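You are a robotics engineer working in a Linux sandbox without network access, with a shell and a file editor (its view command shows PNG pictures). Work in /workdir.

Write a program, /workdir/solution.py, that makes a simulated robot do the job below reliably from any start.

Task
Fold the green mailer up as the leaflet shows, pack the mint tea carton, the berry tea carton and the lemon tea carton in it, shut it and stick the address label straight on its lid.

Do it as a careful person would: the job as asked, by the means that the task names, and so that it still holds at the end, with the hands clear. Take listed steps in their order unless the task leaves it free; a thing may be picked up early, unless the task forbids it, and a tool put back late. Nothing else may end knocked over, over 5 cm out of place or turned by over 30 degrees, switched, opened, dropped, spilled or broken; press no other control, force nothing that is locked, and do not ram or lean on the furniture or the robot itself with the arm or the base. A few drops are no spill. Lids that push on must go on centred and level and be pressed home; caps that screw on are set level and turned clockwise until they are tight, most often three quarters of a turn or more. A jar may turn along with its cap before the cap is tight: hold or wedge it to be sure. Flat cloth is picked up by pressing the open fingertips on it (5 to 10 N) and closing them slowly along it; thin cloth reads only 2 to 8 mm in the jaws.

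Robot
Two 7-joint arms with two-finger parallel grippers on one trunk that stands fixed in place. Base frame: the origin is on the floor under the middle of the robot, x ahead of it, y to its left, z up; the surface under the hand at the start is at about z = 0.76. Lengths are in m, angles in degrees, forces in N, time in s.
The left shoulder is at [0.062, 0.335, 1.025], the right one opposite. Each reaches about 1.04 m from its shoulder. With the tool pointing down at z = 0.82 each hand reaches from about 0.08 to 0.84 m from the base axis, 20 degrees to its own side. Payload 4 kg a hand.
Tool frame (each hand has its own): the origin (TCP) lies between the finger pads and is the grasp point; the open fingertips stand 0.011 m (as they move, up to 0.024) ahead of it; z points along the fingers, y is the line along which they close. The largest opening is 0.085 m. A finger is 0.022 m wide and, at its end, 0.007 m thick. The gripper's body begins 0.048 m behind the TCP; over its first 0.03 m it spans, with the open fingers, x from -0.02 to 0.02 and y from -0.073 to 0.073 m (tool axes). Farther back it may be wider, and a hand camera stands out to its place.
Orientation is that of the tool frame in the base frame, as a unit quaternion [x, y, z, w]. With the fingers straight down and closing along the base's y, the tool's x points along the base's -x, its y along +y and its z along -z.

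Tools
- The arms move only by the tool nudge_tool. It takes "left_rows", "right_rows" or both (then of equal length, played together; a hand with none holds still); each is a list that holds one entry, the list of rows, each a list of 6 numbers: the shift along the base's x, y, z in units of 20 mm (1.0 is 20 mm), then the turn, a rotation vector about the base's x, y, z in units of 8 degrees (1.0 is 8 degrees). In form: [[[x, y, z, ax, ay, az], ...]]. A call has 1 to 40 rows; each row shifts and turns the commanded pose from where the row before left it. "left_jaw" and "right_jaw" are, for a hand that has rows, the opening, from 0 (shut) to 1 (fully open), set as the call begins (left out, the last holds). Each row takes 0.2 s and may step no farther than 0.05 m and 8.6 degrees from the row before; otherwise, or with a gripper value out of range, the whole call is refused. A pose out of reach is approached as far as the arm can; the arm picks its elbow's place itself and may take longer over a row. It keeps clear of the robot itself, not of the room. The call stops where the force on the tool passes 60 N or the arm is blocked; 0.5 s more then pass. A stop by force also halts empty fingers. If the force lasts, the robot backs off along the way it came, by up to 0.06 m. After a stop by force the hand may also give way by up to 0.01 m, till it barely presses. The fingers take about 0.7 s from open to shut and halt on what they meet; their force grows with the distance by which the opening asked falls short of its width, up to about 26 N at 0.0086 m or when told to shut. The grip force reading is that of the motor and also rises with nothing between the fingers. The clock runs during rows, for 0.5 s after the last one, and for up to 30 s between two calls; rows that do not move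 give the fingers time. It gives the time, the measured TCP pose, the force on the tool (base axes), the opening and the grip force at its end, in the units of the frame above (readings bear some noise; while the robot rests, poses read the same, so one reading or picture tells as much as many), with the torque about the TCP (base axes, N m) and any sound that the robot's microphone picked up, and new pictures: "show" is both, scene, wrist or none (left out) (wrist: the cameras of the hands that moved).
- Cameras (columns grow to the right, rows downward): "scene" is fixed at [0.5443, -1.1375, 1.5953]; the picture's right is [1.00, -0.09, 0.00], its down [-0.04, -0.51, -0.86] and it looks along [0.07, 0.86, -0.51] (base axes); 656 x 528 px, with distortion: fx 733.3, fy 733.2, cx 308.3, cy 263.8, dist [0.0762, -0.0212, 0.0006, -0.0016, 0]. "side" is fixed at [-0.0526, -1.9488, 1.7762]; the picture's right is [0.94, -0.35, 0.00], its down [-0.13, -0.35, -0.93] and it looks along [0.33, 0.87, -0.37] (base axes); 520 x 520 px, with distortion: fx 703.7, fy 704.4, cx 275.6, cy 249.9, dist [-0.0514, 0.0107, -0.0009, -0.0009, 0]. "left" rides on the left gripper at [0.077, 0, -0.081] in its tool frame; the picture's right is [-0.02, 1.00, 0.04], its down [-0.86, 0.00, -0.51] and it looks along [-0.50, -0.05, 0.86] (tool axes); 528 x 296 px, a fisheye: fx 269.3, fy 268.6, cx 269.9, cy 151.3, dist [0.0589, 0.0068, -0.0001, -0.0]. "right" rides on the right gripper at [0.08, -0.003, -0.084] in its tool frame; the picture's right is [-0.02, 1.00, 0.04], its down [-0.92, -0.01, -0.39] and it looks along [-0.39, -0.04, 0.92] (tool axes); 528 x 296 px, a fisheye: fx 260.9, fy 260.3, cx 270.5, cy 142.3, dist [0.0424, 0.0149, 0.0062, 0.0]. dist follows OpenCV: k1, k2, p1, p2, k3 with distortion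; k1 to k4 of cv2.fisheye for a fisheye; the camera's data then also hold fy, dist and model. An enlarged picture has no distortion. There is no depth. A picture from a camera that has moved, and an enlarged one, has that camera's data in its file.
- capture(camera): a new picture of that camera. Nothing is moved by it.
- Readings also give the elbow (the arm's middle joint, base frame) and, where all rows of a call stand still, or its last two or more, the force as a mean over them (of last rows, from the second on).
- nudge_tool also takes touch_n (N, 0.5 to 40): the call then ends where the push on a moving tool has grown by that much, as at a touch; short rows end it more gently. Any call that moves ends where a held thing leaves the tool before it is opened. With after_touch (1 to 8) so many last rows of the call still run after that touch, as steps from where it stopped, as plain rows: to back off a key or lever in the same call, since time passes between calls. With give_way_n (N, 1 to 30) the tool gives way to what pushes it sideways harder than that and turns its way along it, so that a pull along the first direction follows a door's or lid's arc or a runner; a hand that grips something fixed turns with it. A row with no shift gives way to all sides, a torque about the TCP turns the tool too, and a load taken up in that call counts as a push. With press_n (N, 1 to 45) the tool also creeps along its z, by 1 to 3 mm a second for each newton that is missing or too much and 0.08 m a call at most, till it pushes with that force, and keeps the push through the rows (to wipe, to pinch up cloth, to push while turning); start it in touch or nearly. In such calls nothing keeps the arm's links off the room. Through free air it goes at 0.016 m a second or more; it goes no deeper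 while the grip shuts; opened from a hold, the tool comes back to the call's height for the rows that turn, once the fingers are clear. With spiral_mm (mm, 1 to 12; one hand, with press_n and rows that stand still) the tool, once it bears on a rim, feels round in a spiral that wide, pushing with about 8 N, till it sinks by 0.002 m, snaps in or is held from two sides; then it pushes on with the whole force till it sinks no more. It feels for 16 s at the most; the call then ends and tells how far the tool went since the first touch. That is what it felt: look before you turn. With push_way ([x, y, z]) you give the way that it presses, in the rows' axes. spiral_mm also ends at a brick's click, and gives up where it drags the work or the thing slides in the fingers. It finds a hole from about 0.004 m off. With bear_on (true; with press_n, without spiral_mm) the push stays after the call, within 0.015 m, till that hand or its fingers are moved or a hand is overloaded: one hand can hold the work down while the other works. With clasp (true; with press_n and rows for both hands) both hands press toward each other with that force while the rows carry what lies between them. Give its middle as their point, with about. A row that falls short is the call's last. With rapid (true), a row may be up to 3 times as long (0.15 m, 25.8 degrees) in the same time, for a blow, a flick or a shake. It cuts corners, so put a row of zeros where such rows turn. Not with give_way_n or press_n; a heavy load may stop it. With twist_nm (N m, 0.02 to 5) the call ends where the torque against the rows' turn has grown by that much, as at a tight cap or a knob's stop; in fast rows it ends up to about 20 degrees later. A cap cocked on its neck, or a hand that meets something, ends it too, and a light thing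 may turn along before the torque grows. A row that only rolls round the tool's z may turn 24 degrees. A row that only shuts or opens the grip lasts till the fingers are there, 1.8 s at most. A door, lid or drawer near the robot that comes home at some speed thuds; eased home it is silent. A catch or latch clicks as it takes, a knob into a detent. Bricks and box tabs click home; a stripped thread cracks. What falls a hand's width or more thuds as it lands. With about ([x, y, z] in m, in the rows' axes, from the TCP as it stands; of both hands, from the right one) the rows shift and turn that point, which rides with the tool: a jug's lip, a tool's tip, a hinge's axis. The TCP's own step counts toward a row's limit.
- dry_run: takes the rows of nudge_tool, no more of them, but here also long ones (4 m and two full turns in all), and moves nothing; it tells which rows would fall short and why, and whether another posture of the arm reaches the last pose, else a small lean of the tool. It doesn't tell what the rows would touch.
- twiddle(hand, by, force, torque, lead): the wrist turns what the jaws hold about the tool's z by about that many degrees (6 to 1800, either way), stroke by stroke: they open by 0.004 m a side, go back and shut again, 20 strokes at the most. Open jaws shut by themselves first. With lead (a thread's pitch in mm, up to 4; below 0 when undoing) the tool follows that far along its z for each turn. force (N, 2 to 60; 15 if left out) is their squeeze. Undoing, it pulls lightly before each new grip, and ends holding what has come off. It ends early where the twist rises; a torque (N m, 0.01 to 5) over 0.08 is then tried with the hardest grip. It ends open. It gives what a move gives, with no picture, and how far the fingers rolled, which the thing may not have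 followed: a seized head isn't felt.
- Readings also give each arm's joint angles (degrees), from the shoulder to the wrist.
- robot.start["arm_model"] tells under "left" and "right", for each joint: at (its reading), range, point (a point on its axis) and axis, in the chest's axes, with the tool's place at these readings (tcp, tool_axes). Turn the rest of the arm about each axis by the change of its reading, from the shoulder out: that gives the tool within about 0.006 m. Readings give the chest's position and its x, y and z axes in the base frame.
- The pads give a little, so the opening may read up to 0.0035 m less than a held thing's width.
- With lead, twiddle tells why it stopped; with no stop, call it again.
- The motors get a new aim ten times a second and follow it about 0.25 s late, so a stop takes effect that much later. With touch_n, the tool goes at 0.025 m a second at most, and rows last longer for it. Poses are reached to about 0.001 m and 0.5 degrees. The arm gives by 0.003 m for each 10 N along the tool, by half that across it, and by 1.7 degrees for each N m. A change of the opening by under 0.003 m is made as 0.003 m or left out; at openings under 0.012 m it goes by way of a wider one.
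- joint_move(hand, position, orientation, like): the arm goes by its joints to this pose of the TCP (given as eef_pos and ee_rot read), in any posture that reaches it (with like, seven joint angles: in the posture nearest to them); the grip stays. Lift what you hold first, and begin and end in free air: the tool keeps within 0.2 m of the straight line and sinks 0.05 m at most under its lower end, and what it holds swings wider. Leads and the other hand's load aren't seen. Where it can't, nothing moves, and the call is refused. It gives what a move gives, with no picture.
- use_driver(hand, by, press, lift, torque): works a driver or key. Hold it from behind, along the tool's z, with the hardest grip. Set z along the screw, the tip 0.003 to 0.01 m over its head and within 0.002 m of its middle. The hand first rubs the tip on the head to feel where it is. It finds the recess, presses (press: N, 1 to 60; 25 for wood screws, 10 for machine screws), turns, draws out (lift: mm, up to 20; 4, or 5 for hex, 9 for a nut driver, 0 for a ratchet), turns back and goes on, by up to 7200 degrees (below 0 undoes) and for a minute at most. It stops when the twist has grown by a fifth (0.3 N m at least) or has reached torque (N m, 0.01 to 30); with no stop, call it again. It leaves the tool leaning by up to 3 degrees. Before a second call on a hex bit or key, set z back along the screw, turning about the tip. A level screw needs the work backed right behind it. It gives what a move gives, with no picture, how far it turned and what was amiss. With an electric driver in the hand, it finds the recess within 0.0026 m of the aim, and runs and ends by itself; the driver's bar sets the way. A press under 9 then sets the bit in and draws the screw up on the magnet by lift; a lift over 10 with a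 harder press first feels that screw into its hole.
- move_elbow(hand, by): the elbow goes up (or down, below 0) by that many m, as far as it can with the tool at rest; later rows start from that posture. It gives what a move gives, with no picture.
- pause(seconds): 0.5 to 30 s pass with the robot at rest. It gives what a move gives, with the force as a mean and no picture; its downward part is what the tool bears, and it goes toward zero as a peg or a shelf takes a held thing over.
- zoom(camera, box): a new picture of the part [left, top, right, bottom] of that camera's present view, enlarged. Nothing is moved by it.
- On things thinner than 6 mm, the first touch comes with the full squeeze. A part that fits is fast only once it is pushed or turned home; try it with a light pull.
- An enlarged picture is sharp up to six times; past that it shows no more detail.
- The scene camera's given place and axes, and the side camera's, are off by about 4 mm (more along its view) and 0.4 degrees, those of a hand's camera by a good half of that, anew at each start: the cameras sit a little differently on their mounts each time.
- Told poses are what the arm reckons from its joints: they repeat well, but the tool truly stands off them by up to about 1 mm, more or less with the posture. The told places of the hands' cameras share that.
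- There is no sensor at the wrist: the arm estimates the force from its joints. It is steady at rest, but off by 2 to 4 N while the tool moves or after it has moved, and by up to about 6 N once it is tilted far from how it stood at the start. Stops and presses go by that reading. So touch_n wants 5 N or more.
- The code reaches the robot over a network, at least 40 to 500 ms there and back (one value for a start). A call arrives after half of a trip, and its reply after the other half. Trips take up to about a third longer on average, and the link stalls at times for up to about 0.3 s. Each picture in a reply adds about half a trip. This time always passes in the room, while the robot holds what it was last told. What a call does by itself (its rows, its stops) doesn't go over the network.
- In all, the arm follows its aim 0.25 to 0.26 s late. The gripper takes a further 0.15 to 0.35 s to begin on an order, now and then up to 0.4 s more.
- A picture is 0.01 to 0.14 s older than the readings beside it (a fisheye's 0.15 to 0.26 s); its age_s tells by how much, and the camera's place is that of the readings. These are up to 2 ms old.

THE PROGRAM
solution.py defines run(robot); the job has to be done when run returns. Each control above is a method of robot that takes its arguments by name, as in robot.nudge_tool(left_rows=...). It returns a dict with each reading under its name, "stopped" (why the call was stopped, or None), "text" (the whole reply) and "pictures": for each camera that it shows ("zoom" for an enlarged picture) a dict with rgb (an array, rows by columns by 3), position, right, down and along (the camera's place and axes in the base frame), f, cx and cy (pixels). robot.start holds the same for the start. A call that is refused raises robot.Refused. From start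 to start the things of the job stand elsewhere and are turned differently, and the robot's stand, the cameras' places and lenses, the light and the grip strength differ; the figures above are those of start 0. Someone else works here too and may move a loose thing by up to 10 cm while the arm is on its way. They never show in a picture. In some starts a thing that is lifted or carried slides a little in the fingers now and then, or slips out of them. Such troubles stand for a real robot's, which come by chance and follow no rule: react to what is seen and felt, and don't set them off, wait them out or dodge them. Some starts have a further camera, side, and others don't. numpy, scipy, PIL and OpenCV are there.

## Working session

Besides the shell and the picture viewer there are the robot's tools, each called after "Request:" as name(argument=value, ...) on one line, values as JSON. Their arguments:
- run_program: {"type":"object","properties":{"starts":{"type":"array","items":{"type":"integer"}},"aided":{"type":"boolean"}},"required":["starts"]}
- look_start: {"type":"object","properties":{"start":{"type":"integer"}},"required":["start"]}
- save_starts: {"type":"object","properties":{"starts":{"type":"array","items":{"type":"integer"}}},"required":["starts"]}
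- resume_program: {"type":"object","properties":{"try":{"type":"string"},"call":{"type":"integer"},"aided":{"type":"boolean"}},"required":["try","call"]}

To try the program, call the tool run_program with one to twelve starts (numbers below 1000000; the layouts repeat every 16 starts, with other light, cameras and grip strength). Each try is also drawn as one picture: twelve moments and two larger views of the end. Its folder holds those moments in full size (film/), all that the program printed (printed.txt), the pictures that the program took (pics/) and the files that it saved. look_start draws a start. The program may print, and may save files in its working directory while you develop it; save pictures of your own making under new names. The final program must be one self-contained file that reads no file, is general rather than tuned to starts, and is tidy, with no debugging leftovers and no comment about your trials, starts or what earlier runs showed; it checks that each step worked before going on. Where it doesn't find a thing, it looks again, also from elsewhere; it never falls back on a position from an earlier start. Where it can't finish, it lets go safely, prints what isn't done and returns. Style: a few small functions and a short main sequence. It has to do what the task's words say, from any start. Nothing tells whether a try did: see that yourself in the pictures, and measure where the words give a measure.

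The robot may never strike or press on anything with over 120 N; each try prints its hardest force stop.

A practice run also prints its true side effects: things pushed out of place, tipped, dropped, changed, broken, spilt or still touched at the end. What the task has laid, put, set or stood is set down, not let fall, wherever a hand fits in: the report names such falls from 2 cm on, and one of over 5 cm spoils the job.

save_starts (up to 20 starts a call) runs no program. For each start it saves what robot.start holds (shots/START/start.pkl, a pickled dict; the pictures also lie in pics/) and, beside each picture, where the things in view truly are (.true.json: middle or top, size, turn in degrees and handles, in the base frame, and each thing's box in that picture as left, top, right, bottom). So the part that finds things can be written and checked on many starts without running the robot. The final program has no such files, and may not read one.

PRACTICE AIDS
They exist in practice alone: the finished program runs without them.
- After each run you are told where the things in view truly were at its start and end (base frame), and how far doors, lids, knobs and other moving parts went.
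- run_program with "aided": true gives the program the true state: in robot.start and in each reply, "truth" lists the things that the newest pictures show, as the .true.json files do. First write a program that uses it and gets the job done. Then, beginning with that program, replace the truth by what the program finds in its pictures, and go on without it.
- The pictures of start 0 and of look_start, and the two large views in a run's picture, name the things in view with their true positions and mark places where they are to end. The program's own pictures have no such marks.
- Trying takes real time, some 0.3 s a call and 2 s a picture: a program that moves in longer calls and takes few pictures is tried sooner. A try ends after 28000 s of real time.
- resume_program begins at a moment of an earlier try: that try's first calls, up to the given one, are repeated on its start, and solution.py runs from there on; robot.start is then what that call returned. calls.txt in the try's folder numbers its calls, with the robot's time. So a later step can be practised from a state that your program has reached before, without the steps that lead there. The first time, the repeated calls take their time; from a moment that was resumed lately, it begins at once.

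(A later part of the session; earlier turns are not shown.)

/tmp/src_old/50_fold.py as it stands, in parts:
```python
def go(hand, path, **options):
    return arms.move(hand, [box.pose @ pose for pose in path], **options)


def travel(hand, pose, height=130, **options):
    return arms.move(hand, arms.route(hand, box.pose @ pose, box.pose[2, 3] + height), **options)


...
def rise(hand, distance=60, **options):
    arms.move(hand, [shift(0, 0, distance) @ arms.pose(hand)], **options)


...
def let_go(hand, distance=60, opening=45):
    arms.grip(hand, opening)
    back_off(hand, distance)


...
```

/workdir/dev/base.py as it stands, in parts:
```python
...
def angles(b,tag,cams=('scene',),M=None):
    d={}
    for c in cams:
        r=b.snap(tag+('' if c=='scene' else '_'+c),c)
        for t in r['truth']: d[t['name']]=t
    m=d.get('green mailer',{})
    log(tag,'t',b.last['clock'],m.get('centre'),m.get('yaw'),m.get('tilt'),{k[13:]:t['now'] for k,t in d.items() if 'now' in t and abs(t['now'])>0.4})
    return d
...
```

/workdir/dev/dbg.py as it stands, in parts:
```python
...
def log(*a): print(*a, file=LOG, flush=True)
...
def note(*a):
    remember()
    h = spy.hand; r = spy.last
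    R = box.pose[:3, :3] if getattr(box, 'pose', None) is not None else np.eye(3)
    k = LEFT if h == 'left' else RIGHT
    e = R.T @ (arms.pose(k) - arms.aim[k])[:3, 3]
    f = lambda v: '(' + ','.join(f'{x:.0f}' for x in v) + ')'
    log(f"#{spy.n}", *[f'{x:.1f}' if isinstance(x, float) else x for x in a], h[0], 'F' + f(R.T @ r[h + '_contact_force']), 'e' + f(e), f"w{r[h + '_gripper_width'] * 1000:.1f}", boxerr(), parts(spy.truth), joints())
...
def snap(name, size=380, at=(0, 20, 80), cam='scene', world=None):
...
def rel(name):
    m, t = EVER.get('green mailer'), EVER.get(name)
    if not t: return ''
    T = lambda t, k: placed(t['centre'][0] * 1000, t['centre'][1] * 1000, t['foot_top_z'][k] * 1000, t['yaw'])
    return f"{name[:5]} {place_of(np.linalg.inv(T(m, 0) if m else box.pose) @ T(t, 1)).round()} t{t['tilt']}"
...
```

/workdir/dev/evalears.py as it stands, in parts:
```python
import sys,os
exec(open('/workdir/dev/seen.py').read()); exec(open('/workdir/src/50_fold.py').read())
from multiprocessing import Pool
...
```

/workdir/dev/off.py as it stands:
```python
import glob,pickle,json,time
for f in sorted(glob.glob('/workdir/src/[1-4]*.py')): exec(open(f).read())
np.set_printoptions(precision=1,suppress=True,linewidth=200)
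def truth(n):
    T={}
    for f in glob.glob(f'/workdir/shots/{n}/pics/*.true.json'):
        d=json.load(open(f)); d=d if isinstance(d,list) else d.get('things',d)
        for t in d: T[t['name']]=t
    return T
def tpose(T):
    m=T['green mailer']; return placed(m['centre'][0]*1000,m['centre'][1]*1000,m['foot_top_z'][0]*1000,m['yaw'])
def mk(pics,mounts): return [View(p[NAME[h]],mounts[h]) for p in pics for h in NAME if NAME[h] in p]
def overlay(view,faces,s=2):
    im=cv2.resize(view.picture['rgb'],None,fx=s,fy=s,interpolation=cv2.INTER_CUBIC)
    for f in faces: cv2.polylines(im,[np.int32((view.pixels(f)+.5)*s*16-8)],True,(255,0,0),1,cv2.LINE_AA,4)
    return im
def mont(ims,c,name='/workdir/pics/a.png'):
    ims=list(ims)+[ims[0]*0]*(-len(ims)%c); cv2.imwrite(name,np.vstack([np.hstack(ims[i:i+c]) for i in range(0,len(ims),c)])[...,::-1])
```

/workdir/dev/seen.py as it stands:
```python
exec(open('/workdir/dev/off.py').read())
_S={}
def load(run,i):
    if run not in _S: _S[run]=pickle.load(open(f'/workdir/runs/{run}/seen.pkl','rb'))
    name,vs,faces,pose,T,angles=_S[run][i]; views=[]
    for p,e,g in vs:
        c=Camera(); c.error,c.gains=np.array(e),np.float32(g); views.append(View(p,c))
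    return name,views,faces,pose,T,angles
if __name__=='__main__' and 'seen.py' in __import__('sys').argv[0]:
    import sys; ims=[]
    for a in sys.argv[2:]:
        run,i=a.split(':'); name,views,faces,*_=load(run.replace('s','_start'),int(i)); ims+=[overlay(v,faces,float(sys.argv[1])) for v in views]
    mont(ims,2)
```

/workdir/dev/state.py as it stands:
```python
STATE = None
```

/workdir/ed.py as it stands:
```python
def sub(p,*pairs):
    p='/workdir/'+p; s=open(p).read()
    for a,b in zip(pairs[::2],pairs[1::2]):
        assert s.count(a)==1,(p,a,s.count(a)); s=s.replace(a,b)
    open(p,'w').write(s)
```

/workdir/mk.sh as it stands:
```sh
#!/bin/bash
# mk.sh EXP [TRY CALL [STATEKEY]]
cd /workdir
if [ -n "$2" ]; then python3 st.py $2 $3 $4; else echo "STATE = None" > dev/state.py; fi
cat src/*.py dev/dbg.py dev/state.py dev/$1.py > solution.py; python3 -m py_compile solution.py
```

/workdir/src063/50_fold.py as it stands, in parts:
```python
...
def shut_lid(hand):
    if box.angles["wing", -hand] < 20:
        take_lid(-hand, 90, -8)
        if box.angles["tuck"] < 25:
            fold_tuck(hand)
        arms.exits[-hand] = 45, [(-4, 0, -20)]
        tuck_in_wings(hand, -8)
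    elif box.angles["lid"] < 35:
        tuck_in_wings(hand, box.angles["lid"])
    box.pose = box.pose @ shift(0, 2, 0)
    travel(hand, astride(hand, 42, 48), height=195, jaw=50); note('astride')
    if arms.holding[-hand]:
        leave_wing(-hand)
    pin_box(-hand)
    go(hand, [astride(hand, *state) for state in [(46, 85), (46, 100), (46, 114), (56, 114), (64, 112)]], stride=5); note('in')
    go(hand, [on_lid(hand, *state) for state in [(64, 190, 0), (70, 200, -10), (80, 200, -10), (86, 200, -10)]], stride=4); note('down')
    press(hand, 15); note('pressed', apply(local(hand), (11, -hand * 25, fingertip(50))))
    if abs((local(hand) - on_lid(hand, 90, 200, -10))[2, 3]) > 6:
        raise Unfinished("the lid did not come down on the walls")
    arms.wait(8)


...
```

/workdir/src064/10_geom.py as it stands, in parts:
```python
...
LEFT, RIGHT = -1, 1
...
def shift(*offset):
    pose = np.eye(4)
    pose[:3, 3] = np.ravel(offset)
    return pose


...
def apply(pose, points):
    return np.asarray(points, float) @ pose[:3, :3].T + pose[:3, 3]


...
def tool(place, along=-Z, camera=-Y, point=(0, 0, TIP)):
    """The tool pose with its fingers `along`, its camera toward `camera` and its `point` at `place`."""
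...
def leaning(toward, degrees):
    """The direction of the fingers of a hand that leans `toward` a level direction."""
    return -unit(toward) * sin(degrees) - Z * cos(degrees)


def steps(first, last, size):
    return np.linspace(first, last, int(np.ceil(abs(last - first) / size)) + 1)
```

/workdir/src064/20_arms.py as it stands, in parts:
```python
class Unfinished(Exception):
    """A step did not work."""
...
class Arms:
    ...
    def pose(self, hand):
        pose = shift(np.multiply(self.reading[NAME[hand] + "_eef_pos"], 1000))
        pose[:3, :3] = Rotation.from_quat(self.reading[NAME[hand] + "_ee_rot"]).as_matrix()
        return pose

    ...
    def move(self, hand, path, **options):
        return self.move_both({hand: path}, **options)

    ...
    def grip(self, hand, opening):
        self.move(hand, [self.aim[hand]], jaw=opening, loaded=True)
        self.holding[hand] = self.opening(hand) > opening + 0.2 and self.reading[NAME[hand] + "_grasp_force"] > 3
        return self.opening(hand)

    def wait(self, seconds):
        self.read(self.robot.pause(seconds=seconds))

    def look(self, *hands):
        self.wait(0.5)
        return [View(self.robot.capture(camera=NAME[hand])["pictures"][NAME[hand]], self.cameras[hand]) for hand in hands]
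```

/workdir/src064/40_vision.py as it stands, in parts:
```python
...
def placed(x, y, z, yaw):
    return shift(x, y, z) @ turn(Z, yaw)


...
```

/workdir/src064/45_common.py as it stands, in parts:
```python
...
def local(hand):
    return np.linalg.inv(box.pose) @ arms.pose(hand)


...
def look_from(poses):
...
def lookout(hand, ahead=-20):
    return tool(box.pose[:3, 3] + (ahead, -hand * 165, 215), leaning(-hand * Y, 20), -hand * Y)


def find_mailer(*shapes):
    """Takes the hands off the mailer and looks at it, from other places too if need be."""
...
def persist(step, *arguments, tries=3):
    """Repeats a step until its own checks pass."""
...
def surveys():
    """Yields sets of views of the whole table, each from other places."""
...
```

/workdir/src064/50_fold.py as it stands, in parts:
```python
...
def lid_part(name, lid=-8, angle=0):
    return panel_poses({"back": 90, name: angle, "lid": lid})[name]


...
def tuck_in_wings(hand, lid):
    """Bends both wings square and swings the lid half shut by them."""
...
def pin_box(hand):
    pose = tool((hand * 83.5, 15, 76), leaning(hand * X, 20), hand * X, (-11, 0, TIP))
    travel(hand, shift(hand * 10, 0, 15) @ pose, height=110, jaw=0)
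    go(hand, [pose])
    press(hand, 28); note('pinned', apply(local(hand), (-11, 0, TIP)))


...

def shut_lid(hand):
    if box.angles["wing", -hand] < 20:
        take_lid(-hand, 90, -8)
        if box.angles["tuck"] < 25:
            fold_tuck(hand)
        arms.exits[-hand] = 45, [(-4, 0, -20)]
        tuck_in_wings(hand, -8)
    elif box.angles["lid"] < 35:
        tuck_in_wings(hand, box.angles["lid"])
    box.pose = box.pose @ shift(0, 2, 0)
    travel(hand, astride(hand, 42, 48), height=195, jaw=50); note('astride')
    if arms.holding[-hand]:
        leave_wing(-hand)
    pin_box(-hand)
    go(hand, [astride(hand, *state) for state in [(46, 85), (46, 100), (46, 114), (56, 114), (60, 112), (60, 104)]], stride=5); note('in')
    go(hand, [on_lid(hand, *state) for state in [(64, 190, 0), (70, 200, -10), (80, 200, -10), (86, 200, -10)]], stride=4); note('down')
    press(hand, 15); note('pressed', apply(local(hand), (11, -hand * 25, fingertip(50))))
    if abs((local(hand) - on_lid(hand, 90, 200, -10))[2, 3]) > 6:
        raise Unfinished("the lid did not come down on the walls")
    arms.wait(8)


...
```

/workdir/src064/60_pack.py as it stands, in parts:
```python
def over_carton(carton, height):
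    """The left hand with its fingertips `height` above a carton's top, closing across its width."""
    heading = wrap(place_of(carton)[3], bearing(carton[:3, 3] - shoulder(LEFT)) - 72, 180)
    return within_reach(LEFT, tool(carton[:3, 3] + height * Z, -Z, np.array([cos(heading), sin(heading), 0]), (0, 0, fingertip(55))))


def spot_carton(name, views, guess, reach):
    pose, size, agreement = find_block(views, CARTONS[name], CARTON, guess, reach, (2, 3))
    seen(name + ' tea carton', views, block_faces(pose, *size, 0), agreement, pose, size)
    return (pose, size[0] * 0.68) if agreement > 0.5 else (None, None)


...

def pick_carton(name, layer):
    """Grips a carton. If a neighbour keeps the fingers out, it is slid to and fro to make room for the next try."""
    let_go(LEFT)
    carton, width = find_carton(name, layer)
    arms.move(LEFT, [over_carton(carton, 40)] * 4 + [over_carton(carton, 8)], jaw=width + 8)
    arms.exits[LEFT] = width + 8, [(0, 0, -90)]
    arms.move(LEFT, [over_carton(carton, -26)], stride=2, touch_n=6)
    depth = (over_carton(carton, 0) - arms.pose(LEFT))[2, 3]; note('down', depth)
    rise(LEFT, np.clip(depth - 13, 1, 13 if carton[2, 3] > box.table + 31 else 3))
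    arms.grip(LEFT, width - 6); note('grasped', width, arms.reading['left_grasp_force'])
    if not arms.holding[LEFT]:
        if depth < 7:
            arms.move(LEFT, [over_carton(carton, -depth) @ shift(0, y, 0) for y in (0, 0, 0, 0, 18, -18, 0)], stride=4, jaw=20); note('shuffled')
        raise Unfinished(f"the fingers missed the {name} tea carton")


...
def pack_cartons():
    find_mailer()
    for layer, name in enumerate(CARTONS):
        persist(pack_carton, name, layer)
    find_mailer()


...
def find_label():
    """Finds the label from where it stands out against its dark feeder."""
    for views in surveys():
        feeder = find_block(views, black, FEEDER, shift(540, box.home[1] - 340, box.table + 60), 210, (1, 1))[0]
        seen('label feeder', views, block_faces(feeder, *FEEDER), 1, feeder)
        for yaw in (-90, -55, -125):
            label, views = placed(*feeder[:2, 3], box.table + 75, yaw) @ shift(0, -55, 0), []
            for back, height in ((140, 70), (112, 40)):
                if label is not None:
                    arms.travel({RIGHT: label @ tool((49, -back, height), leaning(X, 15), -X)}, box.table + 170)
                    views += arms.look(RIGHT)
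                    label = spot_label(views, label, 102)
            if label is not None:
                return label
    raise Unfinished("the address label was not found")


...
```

```bash
cd /workdir && grep -A24 -m1 "see mint" runs/064_start10012/log.txt | cut -c1-110; echo; grep -A62 -m1 "see lemon" runs/064_start10009/log.txt | cut -c1-100 | grep -v "q=0.[0-4]" | head -34; echo; grep -B5 -A12 "left the tool" runs/064_start10002/log.txt | cut -c1-100
```

```text
#223 [20] see mint te q=1.00 [-371.1 -123.2   25.1   13.1]  [72.3 40. ]
#226 [21] see mint te q=1.00 [-371.7 -124.9   24.2   13.1]  [72.3 39.6]
#228 down 17.3 l F(0,0,2) e(0,0,0) w57.2   
#230 grasped 49.2 18.6 l F(1,0,-0) e(-1,0,0) w49.0   
#233 [22] see mailer q=0.98 [515.2   4.5 764.5 -91.1]  lid=-28 | 
#234 beside l F(2,-1,1) e(1,-0,-0) w49.0   
   ! 235 nudge_tool ['heard: thud', 'stopped in row 14 (left hand): the held thing left the tool; the commande
   RETRY pack_carton something slipped out of the fingers
#240 [23] see mint te q=0.00 [-429.3  163.4   25.   -48.9]  [71. 40.]
#243 [24] see mint te q=0.00 [-418.2  259.6   25.   -48.9]  [71. 40.]
#246 [25] see mint te q=0.88 [-26.3   3.7  25.6 -90.2]  [74.9 42.6]
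#249 [26] see mint te q=1.00 [-30.7   4.4  20.1 -90.2]  [72.  39.4]
#251 down -7.5 l F(0,0,-1) e(0,0,0) w57.2   
#253 grasped 49.0 0.2 l F(1,-0,-0) e(-0,0,0) w43.2   
#254 shuffled l F(1,1,-1) e(-0,0,-1) w20.5   
   RETRY pick_carton the fingers missed the mint tea carton
#259 [27] see mint te q=0.00 [-284.4  118.3   25.   -48.9]  [71. 40.]
#262 [28] see mint te q=0.00 [-436.9 -160.8   25.   -48.9]  [71. 40.]
#265 [29] see mint te q=0.88 [-32.2   3.8  25.6 -90.1]  [75.  42.4]
#268 [30] see mint te q=1.00 [-36.9   4.3  20.1 -90.1]  [72.  39.4]
#270 down -7.5 l F(2,-0,2) e(0,0,0) w57.2   
#272 grasped 48.9 0.1 l F(1,0,0) e(-0,0,-0) w43.2   
#273 shuffled l F(1,0,-1) e(-1,-0,0) w20.5   
   RETRY pick_carton the fingers missed the mint tea carton
#278 [31] see mint te q=0.00 [-297.8   40.    25.   -48.9]  [71. 40.]

#303 [35] see lemon t q=1.00 [-289.9  129.3   25.7    8.7]  [76.5 42.2]
#306 [36] see lemon t q=1.00 [-289.9  129.    25.1    8.8]  [76.7 42. ]
#308 down 18.7 l F(-1,-1,1) e(0,0,0) w60.5   
#310 grasped 52.2 19.3 l F(-1,-0,1) e(0,-1,0) w50.8   
#313 [37] see mailer q=0.95 [516.9  48.1 752.4 -89.5]  lid=-29 | 
#314 beside l F(-1,-1,-1) e(1,-0,1) w50.8   
   ! 315 nudge_tool ['heard: thud', 'stopped in row 9 (left hand): the held thing left the tool; the
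   RETRY pack_carton something slipped out of the fingers
#326 [40] see lemon t q=1.00 [-133.3    2.1   25.1  -90.3]  [74.6 35.9]
#329 [41] see lemon t q=1.00 [-134.4    0.4   24.6  -90.3]  [74.4 40.6]
#331 down -5.4 l F(-1,-1,1) e(0,0,0) w58.4   
#333 grasped 50.6 0.1 l F(-1,-0,0) e(0,-0,0) w44.4   
#334 shuffled l F(0,-1,0) e(-1,-0,-1) w20.5   
   RETRY pick_carton the fingers missed the lemon tea carton
#345 [44] see lemon t q=1.00 [-131.1    2.3   25.4  -90.6]  [74.5 39.9]
#348 [45] see lemon t q=1.00 [-134.1    0.5   24.6  -90.3]  [74.4 40.8]
#350 down -4.4 l F(-1,-1,1) e(0,0,0) w58.4   
#352 grasped 50.6 0.1 l F(-0,-0,-0) e(-0,0,-0) w44.4   
#353 shuffled l F(-0,-1,1) e(-0,-0,-0) w20.5   
   RETRY pick_carton the fingers missed the lemon tea carton
#364 [48] see lemon t q=1.00 [-130.     2.1   25.5  -90.6]  [74.8 41.7]
#367 [49] see lemon t q=1.00 [-134.4    0.3   24.6  -90.3]  [74.4 40.6]
#369 down -1.4 l F(-1,-1,1) e(0,0,0) w58.4   
#371 grasped 50.6 0.0 l F(0,-1,1) e(-1,-1,0) w44.4   
#372 shuffled l F(-1,-2,1) e(-0,1,-0) w20.5   
   RETRY pick_carton the fingers missed the lemon tea carton
   RETRY pack_carton the fingers missed the lemon tea carton
#380 [51] see lemon t q=0.85 [-135.1    0.7   26.1  -89.2]  [77.8 45.1]
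#383 [52] see lemon t q=1.00 [-134.4    0.    24.6  -90.3]  [74.3 40.7]
#385 down 2.1 l F(-1,-0,1) e(0,0,0) w58.4   
#387 grasped 50.5 0.1 l F(-0,-0,1) e(-0,-1,0) w44.4   
#388 shuffled l F(-1,-0,0) e(0,0,-0) w20.5   
   RETRY pick_carton the fingers missed the lemon tea carton
#396 [54] see lemon t q=0.92 [-135.5    0.6   26.1  -89.9]  [78.  44.5]

#274 [28] see lemon t q=0.85 [-298.8    7.8   26.2   14.9]  [78.7 45.4]
#277 [29] see lemon t q=0.77 [-298.4    9.7   25.4   14.9]  [79.1 41.1]
#279 down 19.0 l F(0,-1,2) e(0,0,0) w62.0   
#281 grasped 53.8 10.7 l F(-1,-1,0) e(-0,-0,-0) w50.8   
#284 [30] see mailer q=0.98 [520.6 119.6 759.4 -89. ]  lid=-27 | 
   ! 285 nudge_tool ['stopped in row 11 (left hand): the held thing left the tool; the commanded pos
   RETRY pack_carton something slipped out of the fingers
#290 [31] see lemon t q=0.73 [-277.6    7.2   26.3  -23.5]  [78.7 45.4]
#293 [32] see lemon t q=1.00 [-278.3    8.8   24.8  -23.1]  [74.9 41.1]
#295 down 17.4 l F(-2,0,3) e(0,0,0) w58.8   
#297 grasped 50.9 20.9 l F(-2,-0,0) e(0,0,-0) w50.4   
#300 [33] see mailer q=0.97 [520.6 119.6 759.4 -89. ]  lid=-27 | 
#301 beside l F(-2,-0,-1) e(1,-1,1) w50.4   
#305 set [-0.3  8.3 57.9] l F(-2,-1,4) e(0,0,0) w50.4   
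#310 [34] see lemon t q=1.00 [ -0.6   6.8  54.6 -90.2]  [74.  40.5]
#317 [35] see mailer q=0.97 [520.5 121.1 759.4 -89.2]  lid=-27 | 
#320 taken r F(1,1,1) e(-0,-1,-2) w2.8   
#321 lid r F(-0,2,0) e(-1,0,1) w2.8   
```

```bash
cd /workdir && python3 dev/seen.py 1 064s10006:39 064s10008:34 064s10008:43
```

```text
(no output)
```

View /workdir/pics/a.png

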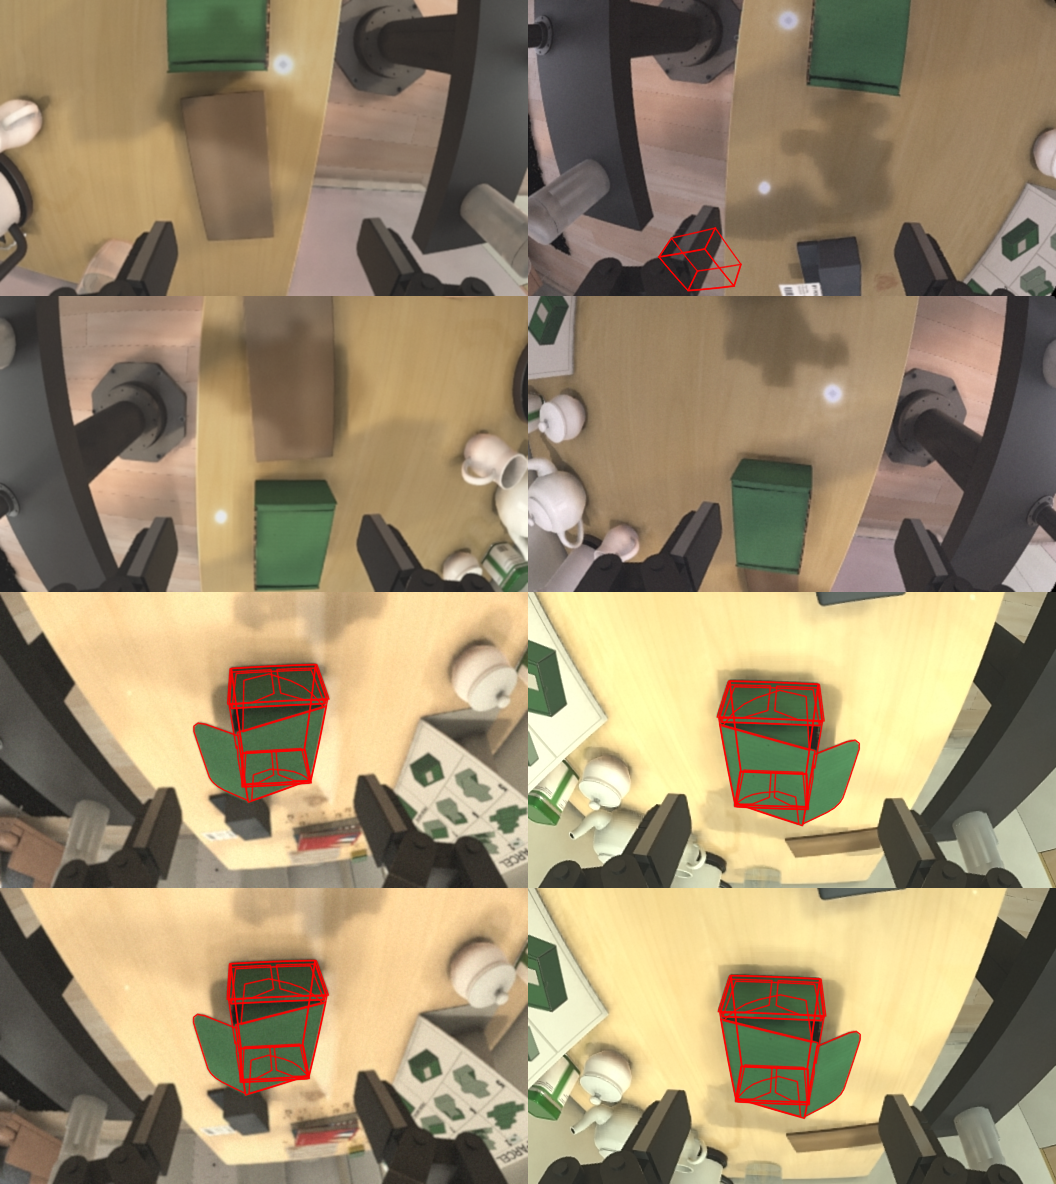

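```bash
cd /workdir
grep -h -E " (astride|in|down) l F.*lid=" runs/05[3-7]_*/log.txt | sed 's/ e(.*box/ box/' | cut -c1-100 | awk '{print}' | head -48
```

```text
#169 down l F(-1,0,0) box(-1,-1,1,1,t0) B=88 F=85 Li=50 Lo=89 Lt=95 lid=-34 
#301 astride l F(2,0,-1) box(-5,3,4,-2,t2) F=90 Lw=88 lid=46 Rw=88 tuck=33  rj4=135
#307 in l F(-1,-1,1) box(-3,2,1,-2,t0) F=90 Lw=89 lid=60 Rw=89 tuck=110 
#308 down l F(-1,-0,0) box(-3,2,1,-2,t0) F=89 lid=85 Rw=89 tuck=94 
#169 down l F(2,-0,2) box(-2,0,2,0,t0) B=88 F=85 Li=50 Lo=89 Lt=97 lid=-35 
#301 astride l F(-1,-1,2) box(-4,1,4,-1,t1) F=90 Lw=88 lid=46 Rw=88 tuck=32 
#307 in l F(1,1,3) box(-2,1,2,-1,t0) F=90 Lw=89 lid=61 Rw=89 tuck=111 
#308 down l F(1,0,4) box(-3,0,2,-1,t0) F=89 lid=85 Rw=89 tuck=94 
#176 down l F(1,-2,1) box(-2,-1,2,1,t0) B=89 F=85 Li=49 Lo=89 Lt=96 lid=-35 
#310 astride l F(-1,1,2) box(-4,0,4,-2,t2) F=90 Lw=88 lid=46 Rw=88 tuck=33  rj4=136
#316 in l F(-2,1,3) box(-3,-0,2,-2,t0) F=90 Lw=88 lid=60 Rw=88 tuck=114 
#318 down l F(-1,2,3) box(-3,-0,2,-2,t0) F=89 lid=84 Rw=89 tuck=95 
#169 down l F(2,1,3) box(-1,-1,1,0,t0) B=88 F=85 Li=51 Lo=89 Lt=95 lid=-35 
#304 astride l F(2,2,0) box(-1,0,2,-1,t0) F=90 Lw=88 lid=46 Rw=90 tuck=38 
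#310 in l F(2,3,3) box(-1,-1,1,-1,t0) F=90 Lw=88 lid=59 Rw=88 tuck=115 
#311 down l F(-1,3,5) box(-1,-2,1,-1,t0) F=89 lid=84 Rw=89 tuck=95 
#170 down l F(0,-0,1) box(-1,-1,1,0,t0) B=88 F=86 Li=48 Lo=89 Lt=98 lid=-34 
#305 astride l F(-4,-0,-2) box(-1,-2,2,0,t0) F=90 Lw=88 lid=46 Rw=91 tuck=47  lj4=142
#311 in l F(-2,-0,-1) box(-1,-2,1,0,t0) B=89 F=90 lid=-9 Rw=66 
#312 down l F(-1,-0,-1) box(-1,-2,1,0,t0) F=90 lid=-9 Rw=66 
#331 astride l F(-2,-0,2) box(55,8,1,-8,t0) F=89 Lw=51 lid=21 Rw=42 tuck=113 
#336 down l F(-1,1,-1) box(36,52,2,5,t0) F=89 lid=3 Rw=42 
#177 down l F(1,1,4) box(-0,-2,2,0,t0) B=88 F=85 Li=52 Lo=89 Lt=96 lid=-35 
#316 astride l F(1,-2,-1) box(-5,2,5,-2,t1) F=90 Lw=88 lid=46 Rw=89 tuck=33 
#322 in l F(3,1,4) box(-3,2,2,-2,t0) F=90 Lw=89 lid=62 Rw=89 tuck=110 
#176 down l F(1,-1,3) box(0,-2,2,0,t0) B=87 F=85 Li=52 Lo=89 Lt=95 lid=-33 
#311 astride l F(-0,-0,3) box(-1,2,3,-1,t1) F=90 Lw=88 lid=46 Rw=90 tuck=42  lj4=142
#317 in l F(-0,-0,1) box(-2,1,2,-1,t0) B=89 F=90 lid=-7 Rw=65 
#318 down l F(0,0,-0) box(-2,1,2,-1,t0) F=90 lid=-7 Rw=65 
#170 down l F(1,1,1) box(-1,-2,1,0,t0) B=87 F=84 Li=52 Lo=89 Lt=94 lid=-34 
#170 down l F(1,-1,3) box(1,-1,2,0,t0) B=86 F=85 Li=51 Lo=89 Lt=96 lid=-33 
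#322 astride l F(-2,-2,-2) box(-2,0,2,0,t1) F=90 Lw=88 lid=46 Rw=91 tuck=42  lj4=142
#328 in l F(-0,-1,1) box(-3,0,2,-1,t0) B=89 F=90 lid=-8 Rw=63 
#329 down l F(0,0,2) box(-3,0,2,-1,t0) F=90 lid=-8 Rw=63 
#177 down l F(-0,-0,3) box(0,-2,2,0,t0) B=87 F=85 Li=51 Lo=89 Lt=95 lid=-34 
#312 astride l F(-3,2,-2) box(-5,1,7,-1,t3) F=90 Lw=88 lid=45 Rw=88 tuck=26  lj4=141
#318 in l F(0,-1,2) box(-2,-5,2,3,t0) B=87 F=90 lid=-17 Rw=57 
#348 astride l F(-1,-2,6) box(43,7,2,-1,t0) F=90 Lw=52 lid=18 Rw=19 tuck=123 
#194 down l F(1,-1,3) box(-0,-1,2,0,t0) B=87 F=85 Li=50 Lo=89 Lt=96 lid=-34 
#209 down l F(2,-1,4) box(0,-1,1,0,t0) B=88 F=85 Li=52 Lo=89 Lt=95 lid=-34 
#175 down l F(2,-2,3) box(-1,-1,2,0,t0) B=87 F=85 Li=51 Lo=89 Lt=95 lid=-33 
#320 astride l F(-0,-0,2) box(-3,1,3,-1,t1) F=90 Lw=88 lid=45 Rw=90 tuck=36  rj7=-174
#326 in l F(1,-2,4) box(-2,1,2,-2,t0) F=90 Lw=89 lid=61 Rw=89 tuck=110 
#327 down l F(1,0,5) box(-3,1,2,-1,t0) F=89 lid=85 Rw=88 tuck=95 
#177 down l F(2,2,3) box(-1,-1,2,0,t0) B=88 F=84 Li=52 Lo=89 Lt=94 lid=-34 
#320 astride l F(-3,-4,8) box(0,5,2,-4,t0) F=90 Lw=88 lid=45 Rw=89 tuck=-23  rj7=-174
#326 in l F(-4,-1,6) box(0,18,3,-10,t0) F=90 lid=83 Rw=89 tuck=-52 
#327 down l F(-3,1,7) box(0,18,2,-10,t0) F=90 lid=84 Rw=89 tuck=-58 
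```

```bash
cd /workdir && python3 - <<'E'
from ed import sub
sub('src/50_fold.py','(56, 114), (60, 112), (60, 104)]','(56, 114), (64, 112)]',
'''def shut_lid(hand):
''','''def lift_lid(hand):
    """Raises a lid that has come down with its tuck flap outside, by a slanted finger under the flap's edge."""
    edges = [apply(lid_part("tuck", lid, box.angles["tuck"]), (0, 290, 0)) for lid in steps(box.angles["lid"] + 4, 42, 4)]
    path = [tool(edge, leaning(-Y, 40), Y, (11, 0, 10)) for edge in edges]
    pin_box(-hand)
    travel(hand, shift(0, -12, 0) @ path[0], height=195, jaw=0)
    go(hand, path + [shift(0, -35, 0) @ path[-1]], stride=6); note('raised')
    let_go(-hand)


def shut_lid(hand):
''',
'''        tuck_in_wings(hand, box.angles["lid"])
''','''        tuck_in_wings(hand, box.angles["lid"])
    elif box.angles["lid"] > 50 and box.angles["tuck"] < 85:
        lift_lid(hand)
''')
sub('src/60_pack.py',
'''def pick_carton(name, layer):
    """Grips a carton. If a neighbour keeps the fingers out, it is slid to and fro to make room for the next try."""
''','''def make_room(carton):
    """Slides a carton by its top away from the mailer's side walls, or else to and fro between its neighbours."""
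    path = [carton @ shift(0, across, 0) for across in (0, 18, -18, 0)]
    u = apply(np.linalg.inv(box.pose), carton[:3, 3])[0]
    if abs(u) < 165:
        way = 175 * np.sign(u) * (abs(u) > 88) - u
        path = [shift((14 * np.sign(way) + done) * box.pose[:3, 0]) @ carton for done in (0, way)]
    arms.move(LEFT, [over_carton(path[0], 14)] * 5, jaw=0)
    rise(LEFT, -45, stride=1.5, touch_n=6)
    depth = (over_carton(carton, 0) - arms.pose(LEFT))[2, 3]
    arms.move(LEFT, [over_carton(pose, -depth - 1) for pose in path], stride=4); note('shuffled', depth)


def pick_carton(name, layer):
''',
'''            arms.move(LEFT, [over_carton(carton, -depth) @ shift(0, y, 0) for y in (0, 0, 0, 0, 18, -18, 0)], stride=4, jaw=20); note('shuffled')
''','''            make_room(carton)
''',
'''    for views in surveys():
        feeder = find_block''','''    for side in (280, 200, 360):
        views = [look_from({RIGHT: tool((x, box.home[1] - side, 1020), -Z, Y)})[0] for x in (570, 480)]
        feeder = find_block''')
E
cat > dev/x20.py <<'E'
DROPS = {'mint': -58, 'berry': -100, 'lemon': -45}
def cs(): return ' '.join(rel(n + ' tea carton') for n in DROPS)
_set = set_carton
def set_carton(name, layer):
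    u = DROPS[name]
    if u is None: return _set(name, layer)
    DROPS[name] = None
    above = tool((0, 4, 112), point=(0, 0, 0))
    rise(LEFT, 30, stride=8)
    travel(LEFT, shift(-235, 0, -57) @ above, height=55, stride=20)
    go(LEFT, [shift(-170, 0, 0) @ above, shift(u, 0, 0) @ above], stride=20)
    arms.grip(LEFT, 60); arms.look(LEFT); log('DROPPED', name, u, cs()); snap('drop', 300, (-60, 0, 30))
    raise Unfinished('dropped')
_room = make_room
def make_room(carton):
    _room(carton); log('   room', cs())
def main():
    pack_cartons(); log(cs())
E
cat st.py; grep -n "see mailer\|pressed" runs/064_start10012/log.txt | sed -n '20,26p' | cut -c1-80; grep "see .* te\|see lemon t\|see berry t" runs/064_start1001[34]/log.txt | cut -c1-100 | awk -F'[][]' '{split($4,a," "); if (a[1]>-30) print}'
```

```text
import sys,pickle
S=pickle.load(open(f'/workdir/runs/{sys.argv[1]}/states.pkl','rb')); n=int(sys.argv[2])
k=max([k for k in S if k<=n] or [min(S)]) if len(sys.argv)<4 else int(sys.argv[3])
open('/workdir/dev/state.py','w').write(f'N0 = {n}\nSTATE = {S[k]!r}\n'); print('state',k,'for call',n)
64:#205 pressed r F(1,-2,46) e(0,0,0) w9.4   
65:#216 [18] see mailer q=0.93 [515.6   6.8 764.5 -91.3]  lid=-29 | 
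66:#220 [19] see mailer q=0.92 [515.5   7.2 764.5 -91.3]  lid=-29 | 
71:#233 [22] see mailer q=0.98 [515.2   4.5 764.5 -91.1]  lid=-28 | 
runs/064_start10013/log.txt:#256 [24] see mint te q=1.00 [-0.1  7.8 19.2 89.5]  [66.2 36.4]
runs/064_start10013/log.txt:#279 [28] see berry t q=1.00 [ 0.4  7.4 36.1 89.8]  [66.3 36.3]
runs/064_start10013/log.txt:#302 [32] see lemon t q=1.00 [ 0.3  7.3 53.  89.5]  [66.4 36.3]
runs/064_start10014/log.txt:#251 [23] see mint te q=1.00 [-0.7  7.5 19.5 89.9]  [68.4 37.5]
runs/064_start10014/log.txt:#274 [27] see berry t q=1.00 [-0.1  8.2 36.4 89.7]  [68.5 37.4]
runs/064_start10014/log.txt:#297 [31] see lemon t q=1.00 [-0.3  8.  53.4 89.7]  [68.6 37.5]
```

```bash
cd /workdir && grep -c "def lift_lid\|def make_room" src/*.py && ./mk.sh x20 064_start10012 216 && ls runs | tail -2
```

```text
src/10_geom.py:0
src/20_arms.py:0
src/30_model.py:0
src/40_vision.py:0
src/45_common.py:0
src/50_fold.py:1
src/60_pack.py:1
src/70_main.py:0
state 216 for call 216
064_start10014
064_start10015
```

Request:
resume_program(try="064_start10012", call=216, aided=true)

```text
start 10012: the program ran to its end; ended at 796 s after 122 calls; force stops 0; side effects: tea mint was dropped, not set down; mint tea carton was let fall 8 cm into its place; picture: runs/065_start10012/film.png
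truly, at the start (base frame, m): green mailer middle [0.532, 0.079, 0.766], turned -49.0 degrees; mint tea carton middle [0.399, 0.383, 0.78], turned 102.0 degrees; green mailer inside top [0.535, 0.082, 0.767], turned -49.0 degrees; berry tea carton middle [0.469, 0.389, 0.78], turned -82.0 degrees; lemon tea carton middle [0.561, 0.438, 0.78], turned 117.0 degrees; address label middle [0.487, -0.322, 0.84], turned -101.0 degrees; green mailer right front ear middle [0.537, -0.06, 0.766], turned to -0.0 degrees (shut 90.0, open 0.0); green mailer right outer wall middle [0.612, -0.014, 0.766], turned to -0.0 degrees (shut 90.0, open 0.0); green mailer right wall top middle [0.636, -0.042, 0.766], turned to 0.0 degrees (shut 90.0, open 0.0); water jug middle [0.662, 0.636, 0.869], turned 110.0 degrees; green mailer right inner wall middle [0.66, -0.07, 0.766], turned to 0.0 degrees (shut 90.0, open 0.0); green mailer front wall middle [0.465, 0.022, 0.766], turned to 0.0 degrees (shut 90.0, open 0.0); tea carton board middle [0.486, 0.413, 0.768], turned -64.0 degrees; green mailer right back ear middle [0.669, 0.053, 0.766], turned to 0.0 degrees (shut 90.0, open 0.0); label feeder middle [0.534, -0.332, 0.802], turned -101.0 degrees; green mailer back wall middle [0.599, 0.137, 0.766], turned to -0.0 degrees (shut 90.0, open 0.0)
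truly, at the end (base frame, m): 
truly, parts that move: green mailer right front ear turns from 90 (shut) to 0 (open) degrees: -0 at the start, -16.1 to 150.3 on the way, 89.5 at the end; green mailer right outer wall turns from 90 (shut) to 0 (open) degrees: -0 at the start, -0 to 89.8 on the way, 89.6 at the end; green mailer right wall top turns from 90 (shut) to 0 (open) degrees: 0 at the start, 0 to 98.1 on the way, 83.2 at the end; green mailer right inner wall turns from 90 (shut) to 0 (open) degrees: 0 at the start, 0 to 105.5 on the way, 96.2 at the end; green mailer front wall turns from 90 (shut) to 0 (open) degrees: 0 at the start, 0 to 142.3 on the way, 89 at the end; green mailer right back ear turns from 90 (shut) to 0 (open) degrees: 0 at the start, -7.2 to 153.3 on the way, 89.5 at the end; green mailer back wall turns from 90 (shut) to 0 (open) degrees: -0 at the start, -0.4 to 138.5 on the way, 88.9 at the end; green mailer left back ear turns from 90 (shut) to 0 (open) degrees: 0 at the start, -0.9 to 152.7 on the way, 89.5 at the end
```

```bash
cd /workdir && grep -v "q=0.00\|see mailer" runs/065_start10012/log.txt | cut -c1-150 | head -44
```

```text
#223 [1] see mint te q=1.00 [-371.6 -123.3   25.1   13.1] err [-2.2 -1.3  1.6 -0.2] tilt 0 size 83x50 [72.2 39.9]
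#226 [2] see mint te q=1.00 [-372.1 -125.3   24.2   13.1] err [-1.3  0.6  0.7 -0.2] tilt 0 size 83x50 [72.3 39.6]
#228 down 17.3 l F(1,0,0) e(0,0,0) w57.2 box(1,1,2,0,t0) F=89 lid=-27 
#230 grasped 49.2 18.2 l F(0,-0,2) e(-0,0,1) w49.0 box(1,1,2,0,t0) F=89 lid=-27 
DROPPED mint -58 mint  [-59.   4. 106.  89.] t0 berry [-382.  -55.   24.    9.] t0 lemon [-433.   36.   24. -152.] t0
      all: 
   RETRY pack_carton dropped
#252 [5] see mint te q=0.40 [-201.7  202.9   24.9  -57.3]  [71.7 40.4]
   RETRY pick_carton the mint tea carton was not found
#267 [10] see mint te q=0.40 [-200.8  201.8   24.8  -57.5]  [70.9 40. ]
   RETRY pick_carton the mint tea carton was not found
#282 [15] see mint te q=0.33 [-53.7 109.4  24.8 -29.1]  [70.8 39.5]
   RETRY pick_carton the mint tea carton was not found
   RETRY pack_carton the mint tea carton was not found
#297 [20] see mint te q=0.38 [-202.1  203.7   24.9  -57.6]  [71.4 39.9]
   RETRY pick_carton the mint tea carton was not found
#312 [25] see mint te q=0.46 [ 48.2 131.4  25.3  12. ]  [70.7 43.6]
   RETRY pick_carton the mint tea carton was not found
#327 [30] see mint te q=0.44 [-201.6  201.9   24.9  -57. ]  [71.6 40.3]
   RETRY pick_carton the mint tea carton was not found
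   RETRY pack_carton the mint tea carton was not found
<run_path>.Unfinished: the mint tea carton was not found ['run1359', 'main1415', 'pack_cartons1161', 'persist643', 'pack_carton1152', 'persist643', 'p
      all: 
RESULT mint  [-59.   4. 106.  89.] t0 berry [-382.  -55.   24.    9.] t0 lemon [-433.   36.   24. -152.] t0 addre [328. -24.  76. -10.] t0 B=89 F=89 l
```

```bash
cd /workdir && python3 dev/seen.py 1 065s10012:4 065s10012:5 && ls runs/065_start10012/*.png && python3 - <<'E'
import cv2,glob,numpy as np
a=cv2.imread('/workdir/pics/a.png'); b=cv2.imread(sorted(glob.glob('/workdir/runs/065_start10012/s*drop.png'))[0]); b=cv2.resize(b,(int(b.shape[1]*296/b.shape[0]),296))
cv2.imwrite('/workdir/pics/a.png',np.hstack([a,b]))
E
```

```text
runs/065_start10012/film.png
runs/065_start10012/s238_drop.png
runs/065_start10012/s334_fail.png
```

View /workdir/pics/a.png

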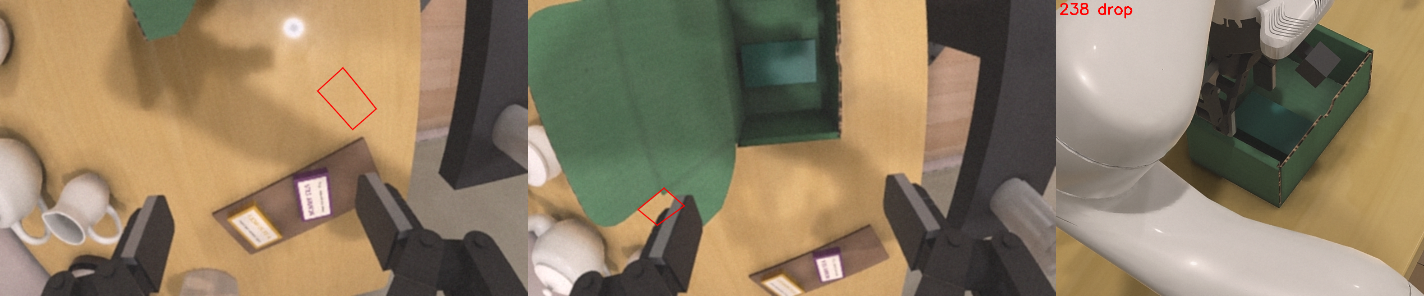

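```bash
cd /workdir && cat > dev/x21.py <<'E'
DROPS = {'mint': -106, 'berry': -74, 'lemon': 92}
def cs(): return ' '.join(rel(n + ' tea carton') for n in DROPS)
def main():
    find_mailer()
    for layer, (name, u) in enumerate(DROPS.items()):
        persist(pick_carton, name, 0)
        above = tool((0, 4, 112), point=(0, 0, 0))
        rise(LEFT, 30, stride=8)
        travel(LEFT, shift(-235, 0, -57) @ above, height=55, stride=20)
        try: go(LEFT, [shift(-170, 0, 0) @ above, shift(u, 0, 0) @ above], stride=20)
        except Unfinished: log('slipped', local(LEFT)[:3, 3])
        arms.grip(LEFT, 60); arms.wait(1.5)
    for name, u in zip(DROPS, (-140, -30, 130)):
        guess = box.pose @ placed(u, 0, 20, 90)
        arms.travel({LEFT: over_carton(guess, 100), RIGHT: shift(0, -150, 0) @ lookout(RIGHT)}, box.table + 150, jaw=85)
        spot_carton(name, arms.look(LEFT), guess, 60)
    log(cs())
E
./mk.sh x21 064_start10012 216
```

```text
state 216 for call 216
```

Request:
resume_program(try="064_start10012", call=216, aided=true)

```text
start 10012: the program ran to its end; ended at 730 s after 63 calls; force stops 0; side effects: tea mint was dropped, not set down; tea berry was dropped, not set down; tea lemon was dropped, not set down; mint tea carton was let fall 8 cm into its place; berry tea carton was let fall 8 cm into its place; lemon tea carton was let fall 8 cm into its place; picture: runs/066_start10012/film.png
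truly, at the start (base frame, m): green mailer middle [0.532, 0.079, 0.766], turned -49.0 degrees; mint tea carton middle [0.399, 0.383, 0.78], turned 102.0 degrees; green mailer inside top [0.535, 0.082, 0.767], turned -49.0 degrees; berry tea carton middle [0.469, 0.389, 0.78], turned -82.0 degrees; lemon tea carton middle [0.561, 0.438, 0.78], turned 117.0 degrees; address label middle [0.487, -0.322, 0.84], turned -101.0 degrees; green mailer right front ear middle [0.537, -0.06, 0.766], turned to -0.0 degrees (shut 90.0, open 0.0); green mailer right outer wall middle [0.612, -0.014, 0.766], turned to -0.0 degrees (shut 90.0, open 0.0); green mailer right wall top middle [0.636, -0.042, 0.766], turned to 0.0 degrees (shut 90.0, open 0.0); water jug middle [0.662, 0.636, 0.869], turned 110.0 degrees; green mailer right inner wall middle [0.66, -0.07, 0.766], turned to 0.0 degrees (shut 90.0, open 0.0); green mailer front wall middle [0.465, 0.022, 0.766], turned to 0.0 degrees (shut 90.0, open 0.0); tea carton board middle [0.486, 0.413, 0.768], turned -64.0 degrees; green mailer right back ear middle [0.669, 0.053, 0.766], turned to 0.0 degrees (shut 90.0, open 0.0); label feeder middle [0.534, -0.332, 0.802], turned -101.0 degrees; green mailer back wall middle [0.599, 0.137, 0.766], turned to -0.0 degrees (shut 90.0, open 0.0)
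truly, at the end (base frame, m): green mailer middle [0.517, 0.006, 0.766], turned -91.0 degrees; mint tea carton middle [0.526, 0.152, 0.772], turned -2.0 degrees; green mailer inside top [0.521, 0.006, 0.767], turned -91.0 degrees; berry tea carton middle [0.521, 0.042, 0.775], turned 179.0 degrees; lemon tea carton middle [0.511, -0.152, 0.772], turned 2.0 degrees; address label middle [0.487, -0.322, 0.84], turned -101.0 degrees; green mailer right wall top middle [0.515, -0.08, 0.834], turned to 83.2 degrees (shut 90.0, open 0.0); green mailer right lid wing middle [0.594, -0.098, 0.88], turned to -0.4 degrees (shut 90.0, open 0.0); green mailer right outer wall middle [0.515, -0.083, 0.8], turned to 89.6 degrees (shut 90.0, open 0.0); green mailer right inner wall middle [0.515, -0.076, 0.801], turned to 96.2 degrees (shut 90.0, open 0.0); green mailer right front ear middle [0.485, -0.079, 0.799], turned to 89.5 degrees (shut 90.0, open 0.0); green mailer lid middle [0.596, 0.004, 0.88], turned to -26.8 degrees (shut 90.0, open 0.0); green mailer front wall middle [0.462, 0.007, 0.799], turned to 89.1 degrees (shut 90.0, open 0.0); green mailer back wall middle [0.571, 0.005, 0.8], turned to 89.0 degrees (shut 90.0, open 0.0); green mailer tuck flap middle [0.635, 0.003, 0.953], turned to -0.0 degrees (shut 90.0, open 0.0); label feeder middle [0.534, -0.332, 0.802], turned -101.0 degrees
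truly, parts that move: green mailer right front ear turns from 90 (shut) to 0 (open) degrees: -0 at the start, -0 to 89.5 on the way, 89.5 at the end; green mailer right outer wall turns from 90 (shut) to 0 (open) degrees: -0 at the start, -0 to 89.6 on the way, 89.6 at the end; green mailer right wall top turns from 90 (shut) to 0 (open) degrees: 0 at the start, 0 to 83.2 on the way, 83.2 at the end; green mailer right inner wall turns from 90 (shut) to 0 (open) degrees: 0 at the start, 0 to 96.2 on the way, 96.2 at the end; green mailer front wall turns from 90 (shut) to 0 (open) degrees: 0 at the start, 0 to 89.1 on the way, 89.1 at the end; green mailer right back ear turns from 90 (shut) to 0 (open) degrees: 0 at the start, 0 to 89.5 on the way, 89.5 at the end; green mailer back wall turns from 90 (shut) to 0 (open) degrees: -0 at the start, -0 to 89 on the way, 89 at the end; green mailer right lid wing turns from 90 (shut) to 0 (open) degrees: -0.4 at the start, -0.4 to -0.4 on the way, -0.4 at the end
```

```bash
cd /workdir && tail -5 runs/066_start10012/log.txt | cut -c1-150; python3 dev/seen.py 1 066s10012:7 066s10012:8 066s10012:9
```

```text
#272 [7] see mint te q=0.00 [-130.3  -29.8   20.    50. ] err [-36.6 -15.7   4.5 -39.3] tilt 180 size 83x50 [71. 40.]
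#275 [8] see berry t q=0.17 [-48.1 -22.1  20.1  44.8] err [ 26.4 -12.8   1.6 -45.5] tilt 180 size 83x50 [70.7 41.9]
#278 [9] see lemon t q=0.04 [173.5 -25.8  20.   51. ] err [-25.4 -13.4   4.5 -42.3] tilt 180 size 83x50 [70.9 39.9]
mint  [-146.    6.   16.   89.] t180 berry [-36.   3.  19. -90.] t180 lemon [158.  -3.  16.  93.] t180
RESULT mint  [-146.    6.   16.   89.] t180 berry [-36.   3.  19. -90.] t180 lemon [158.  -3.  16.  93.] t180 addre [328. -24.  76. -10.] t0 B=89 F=89
```

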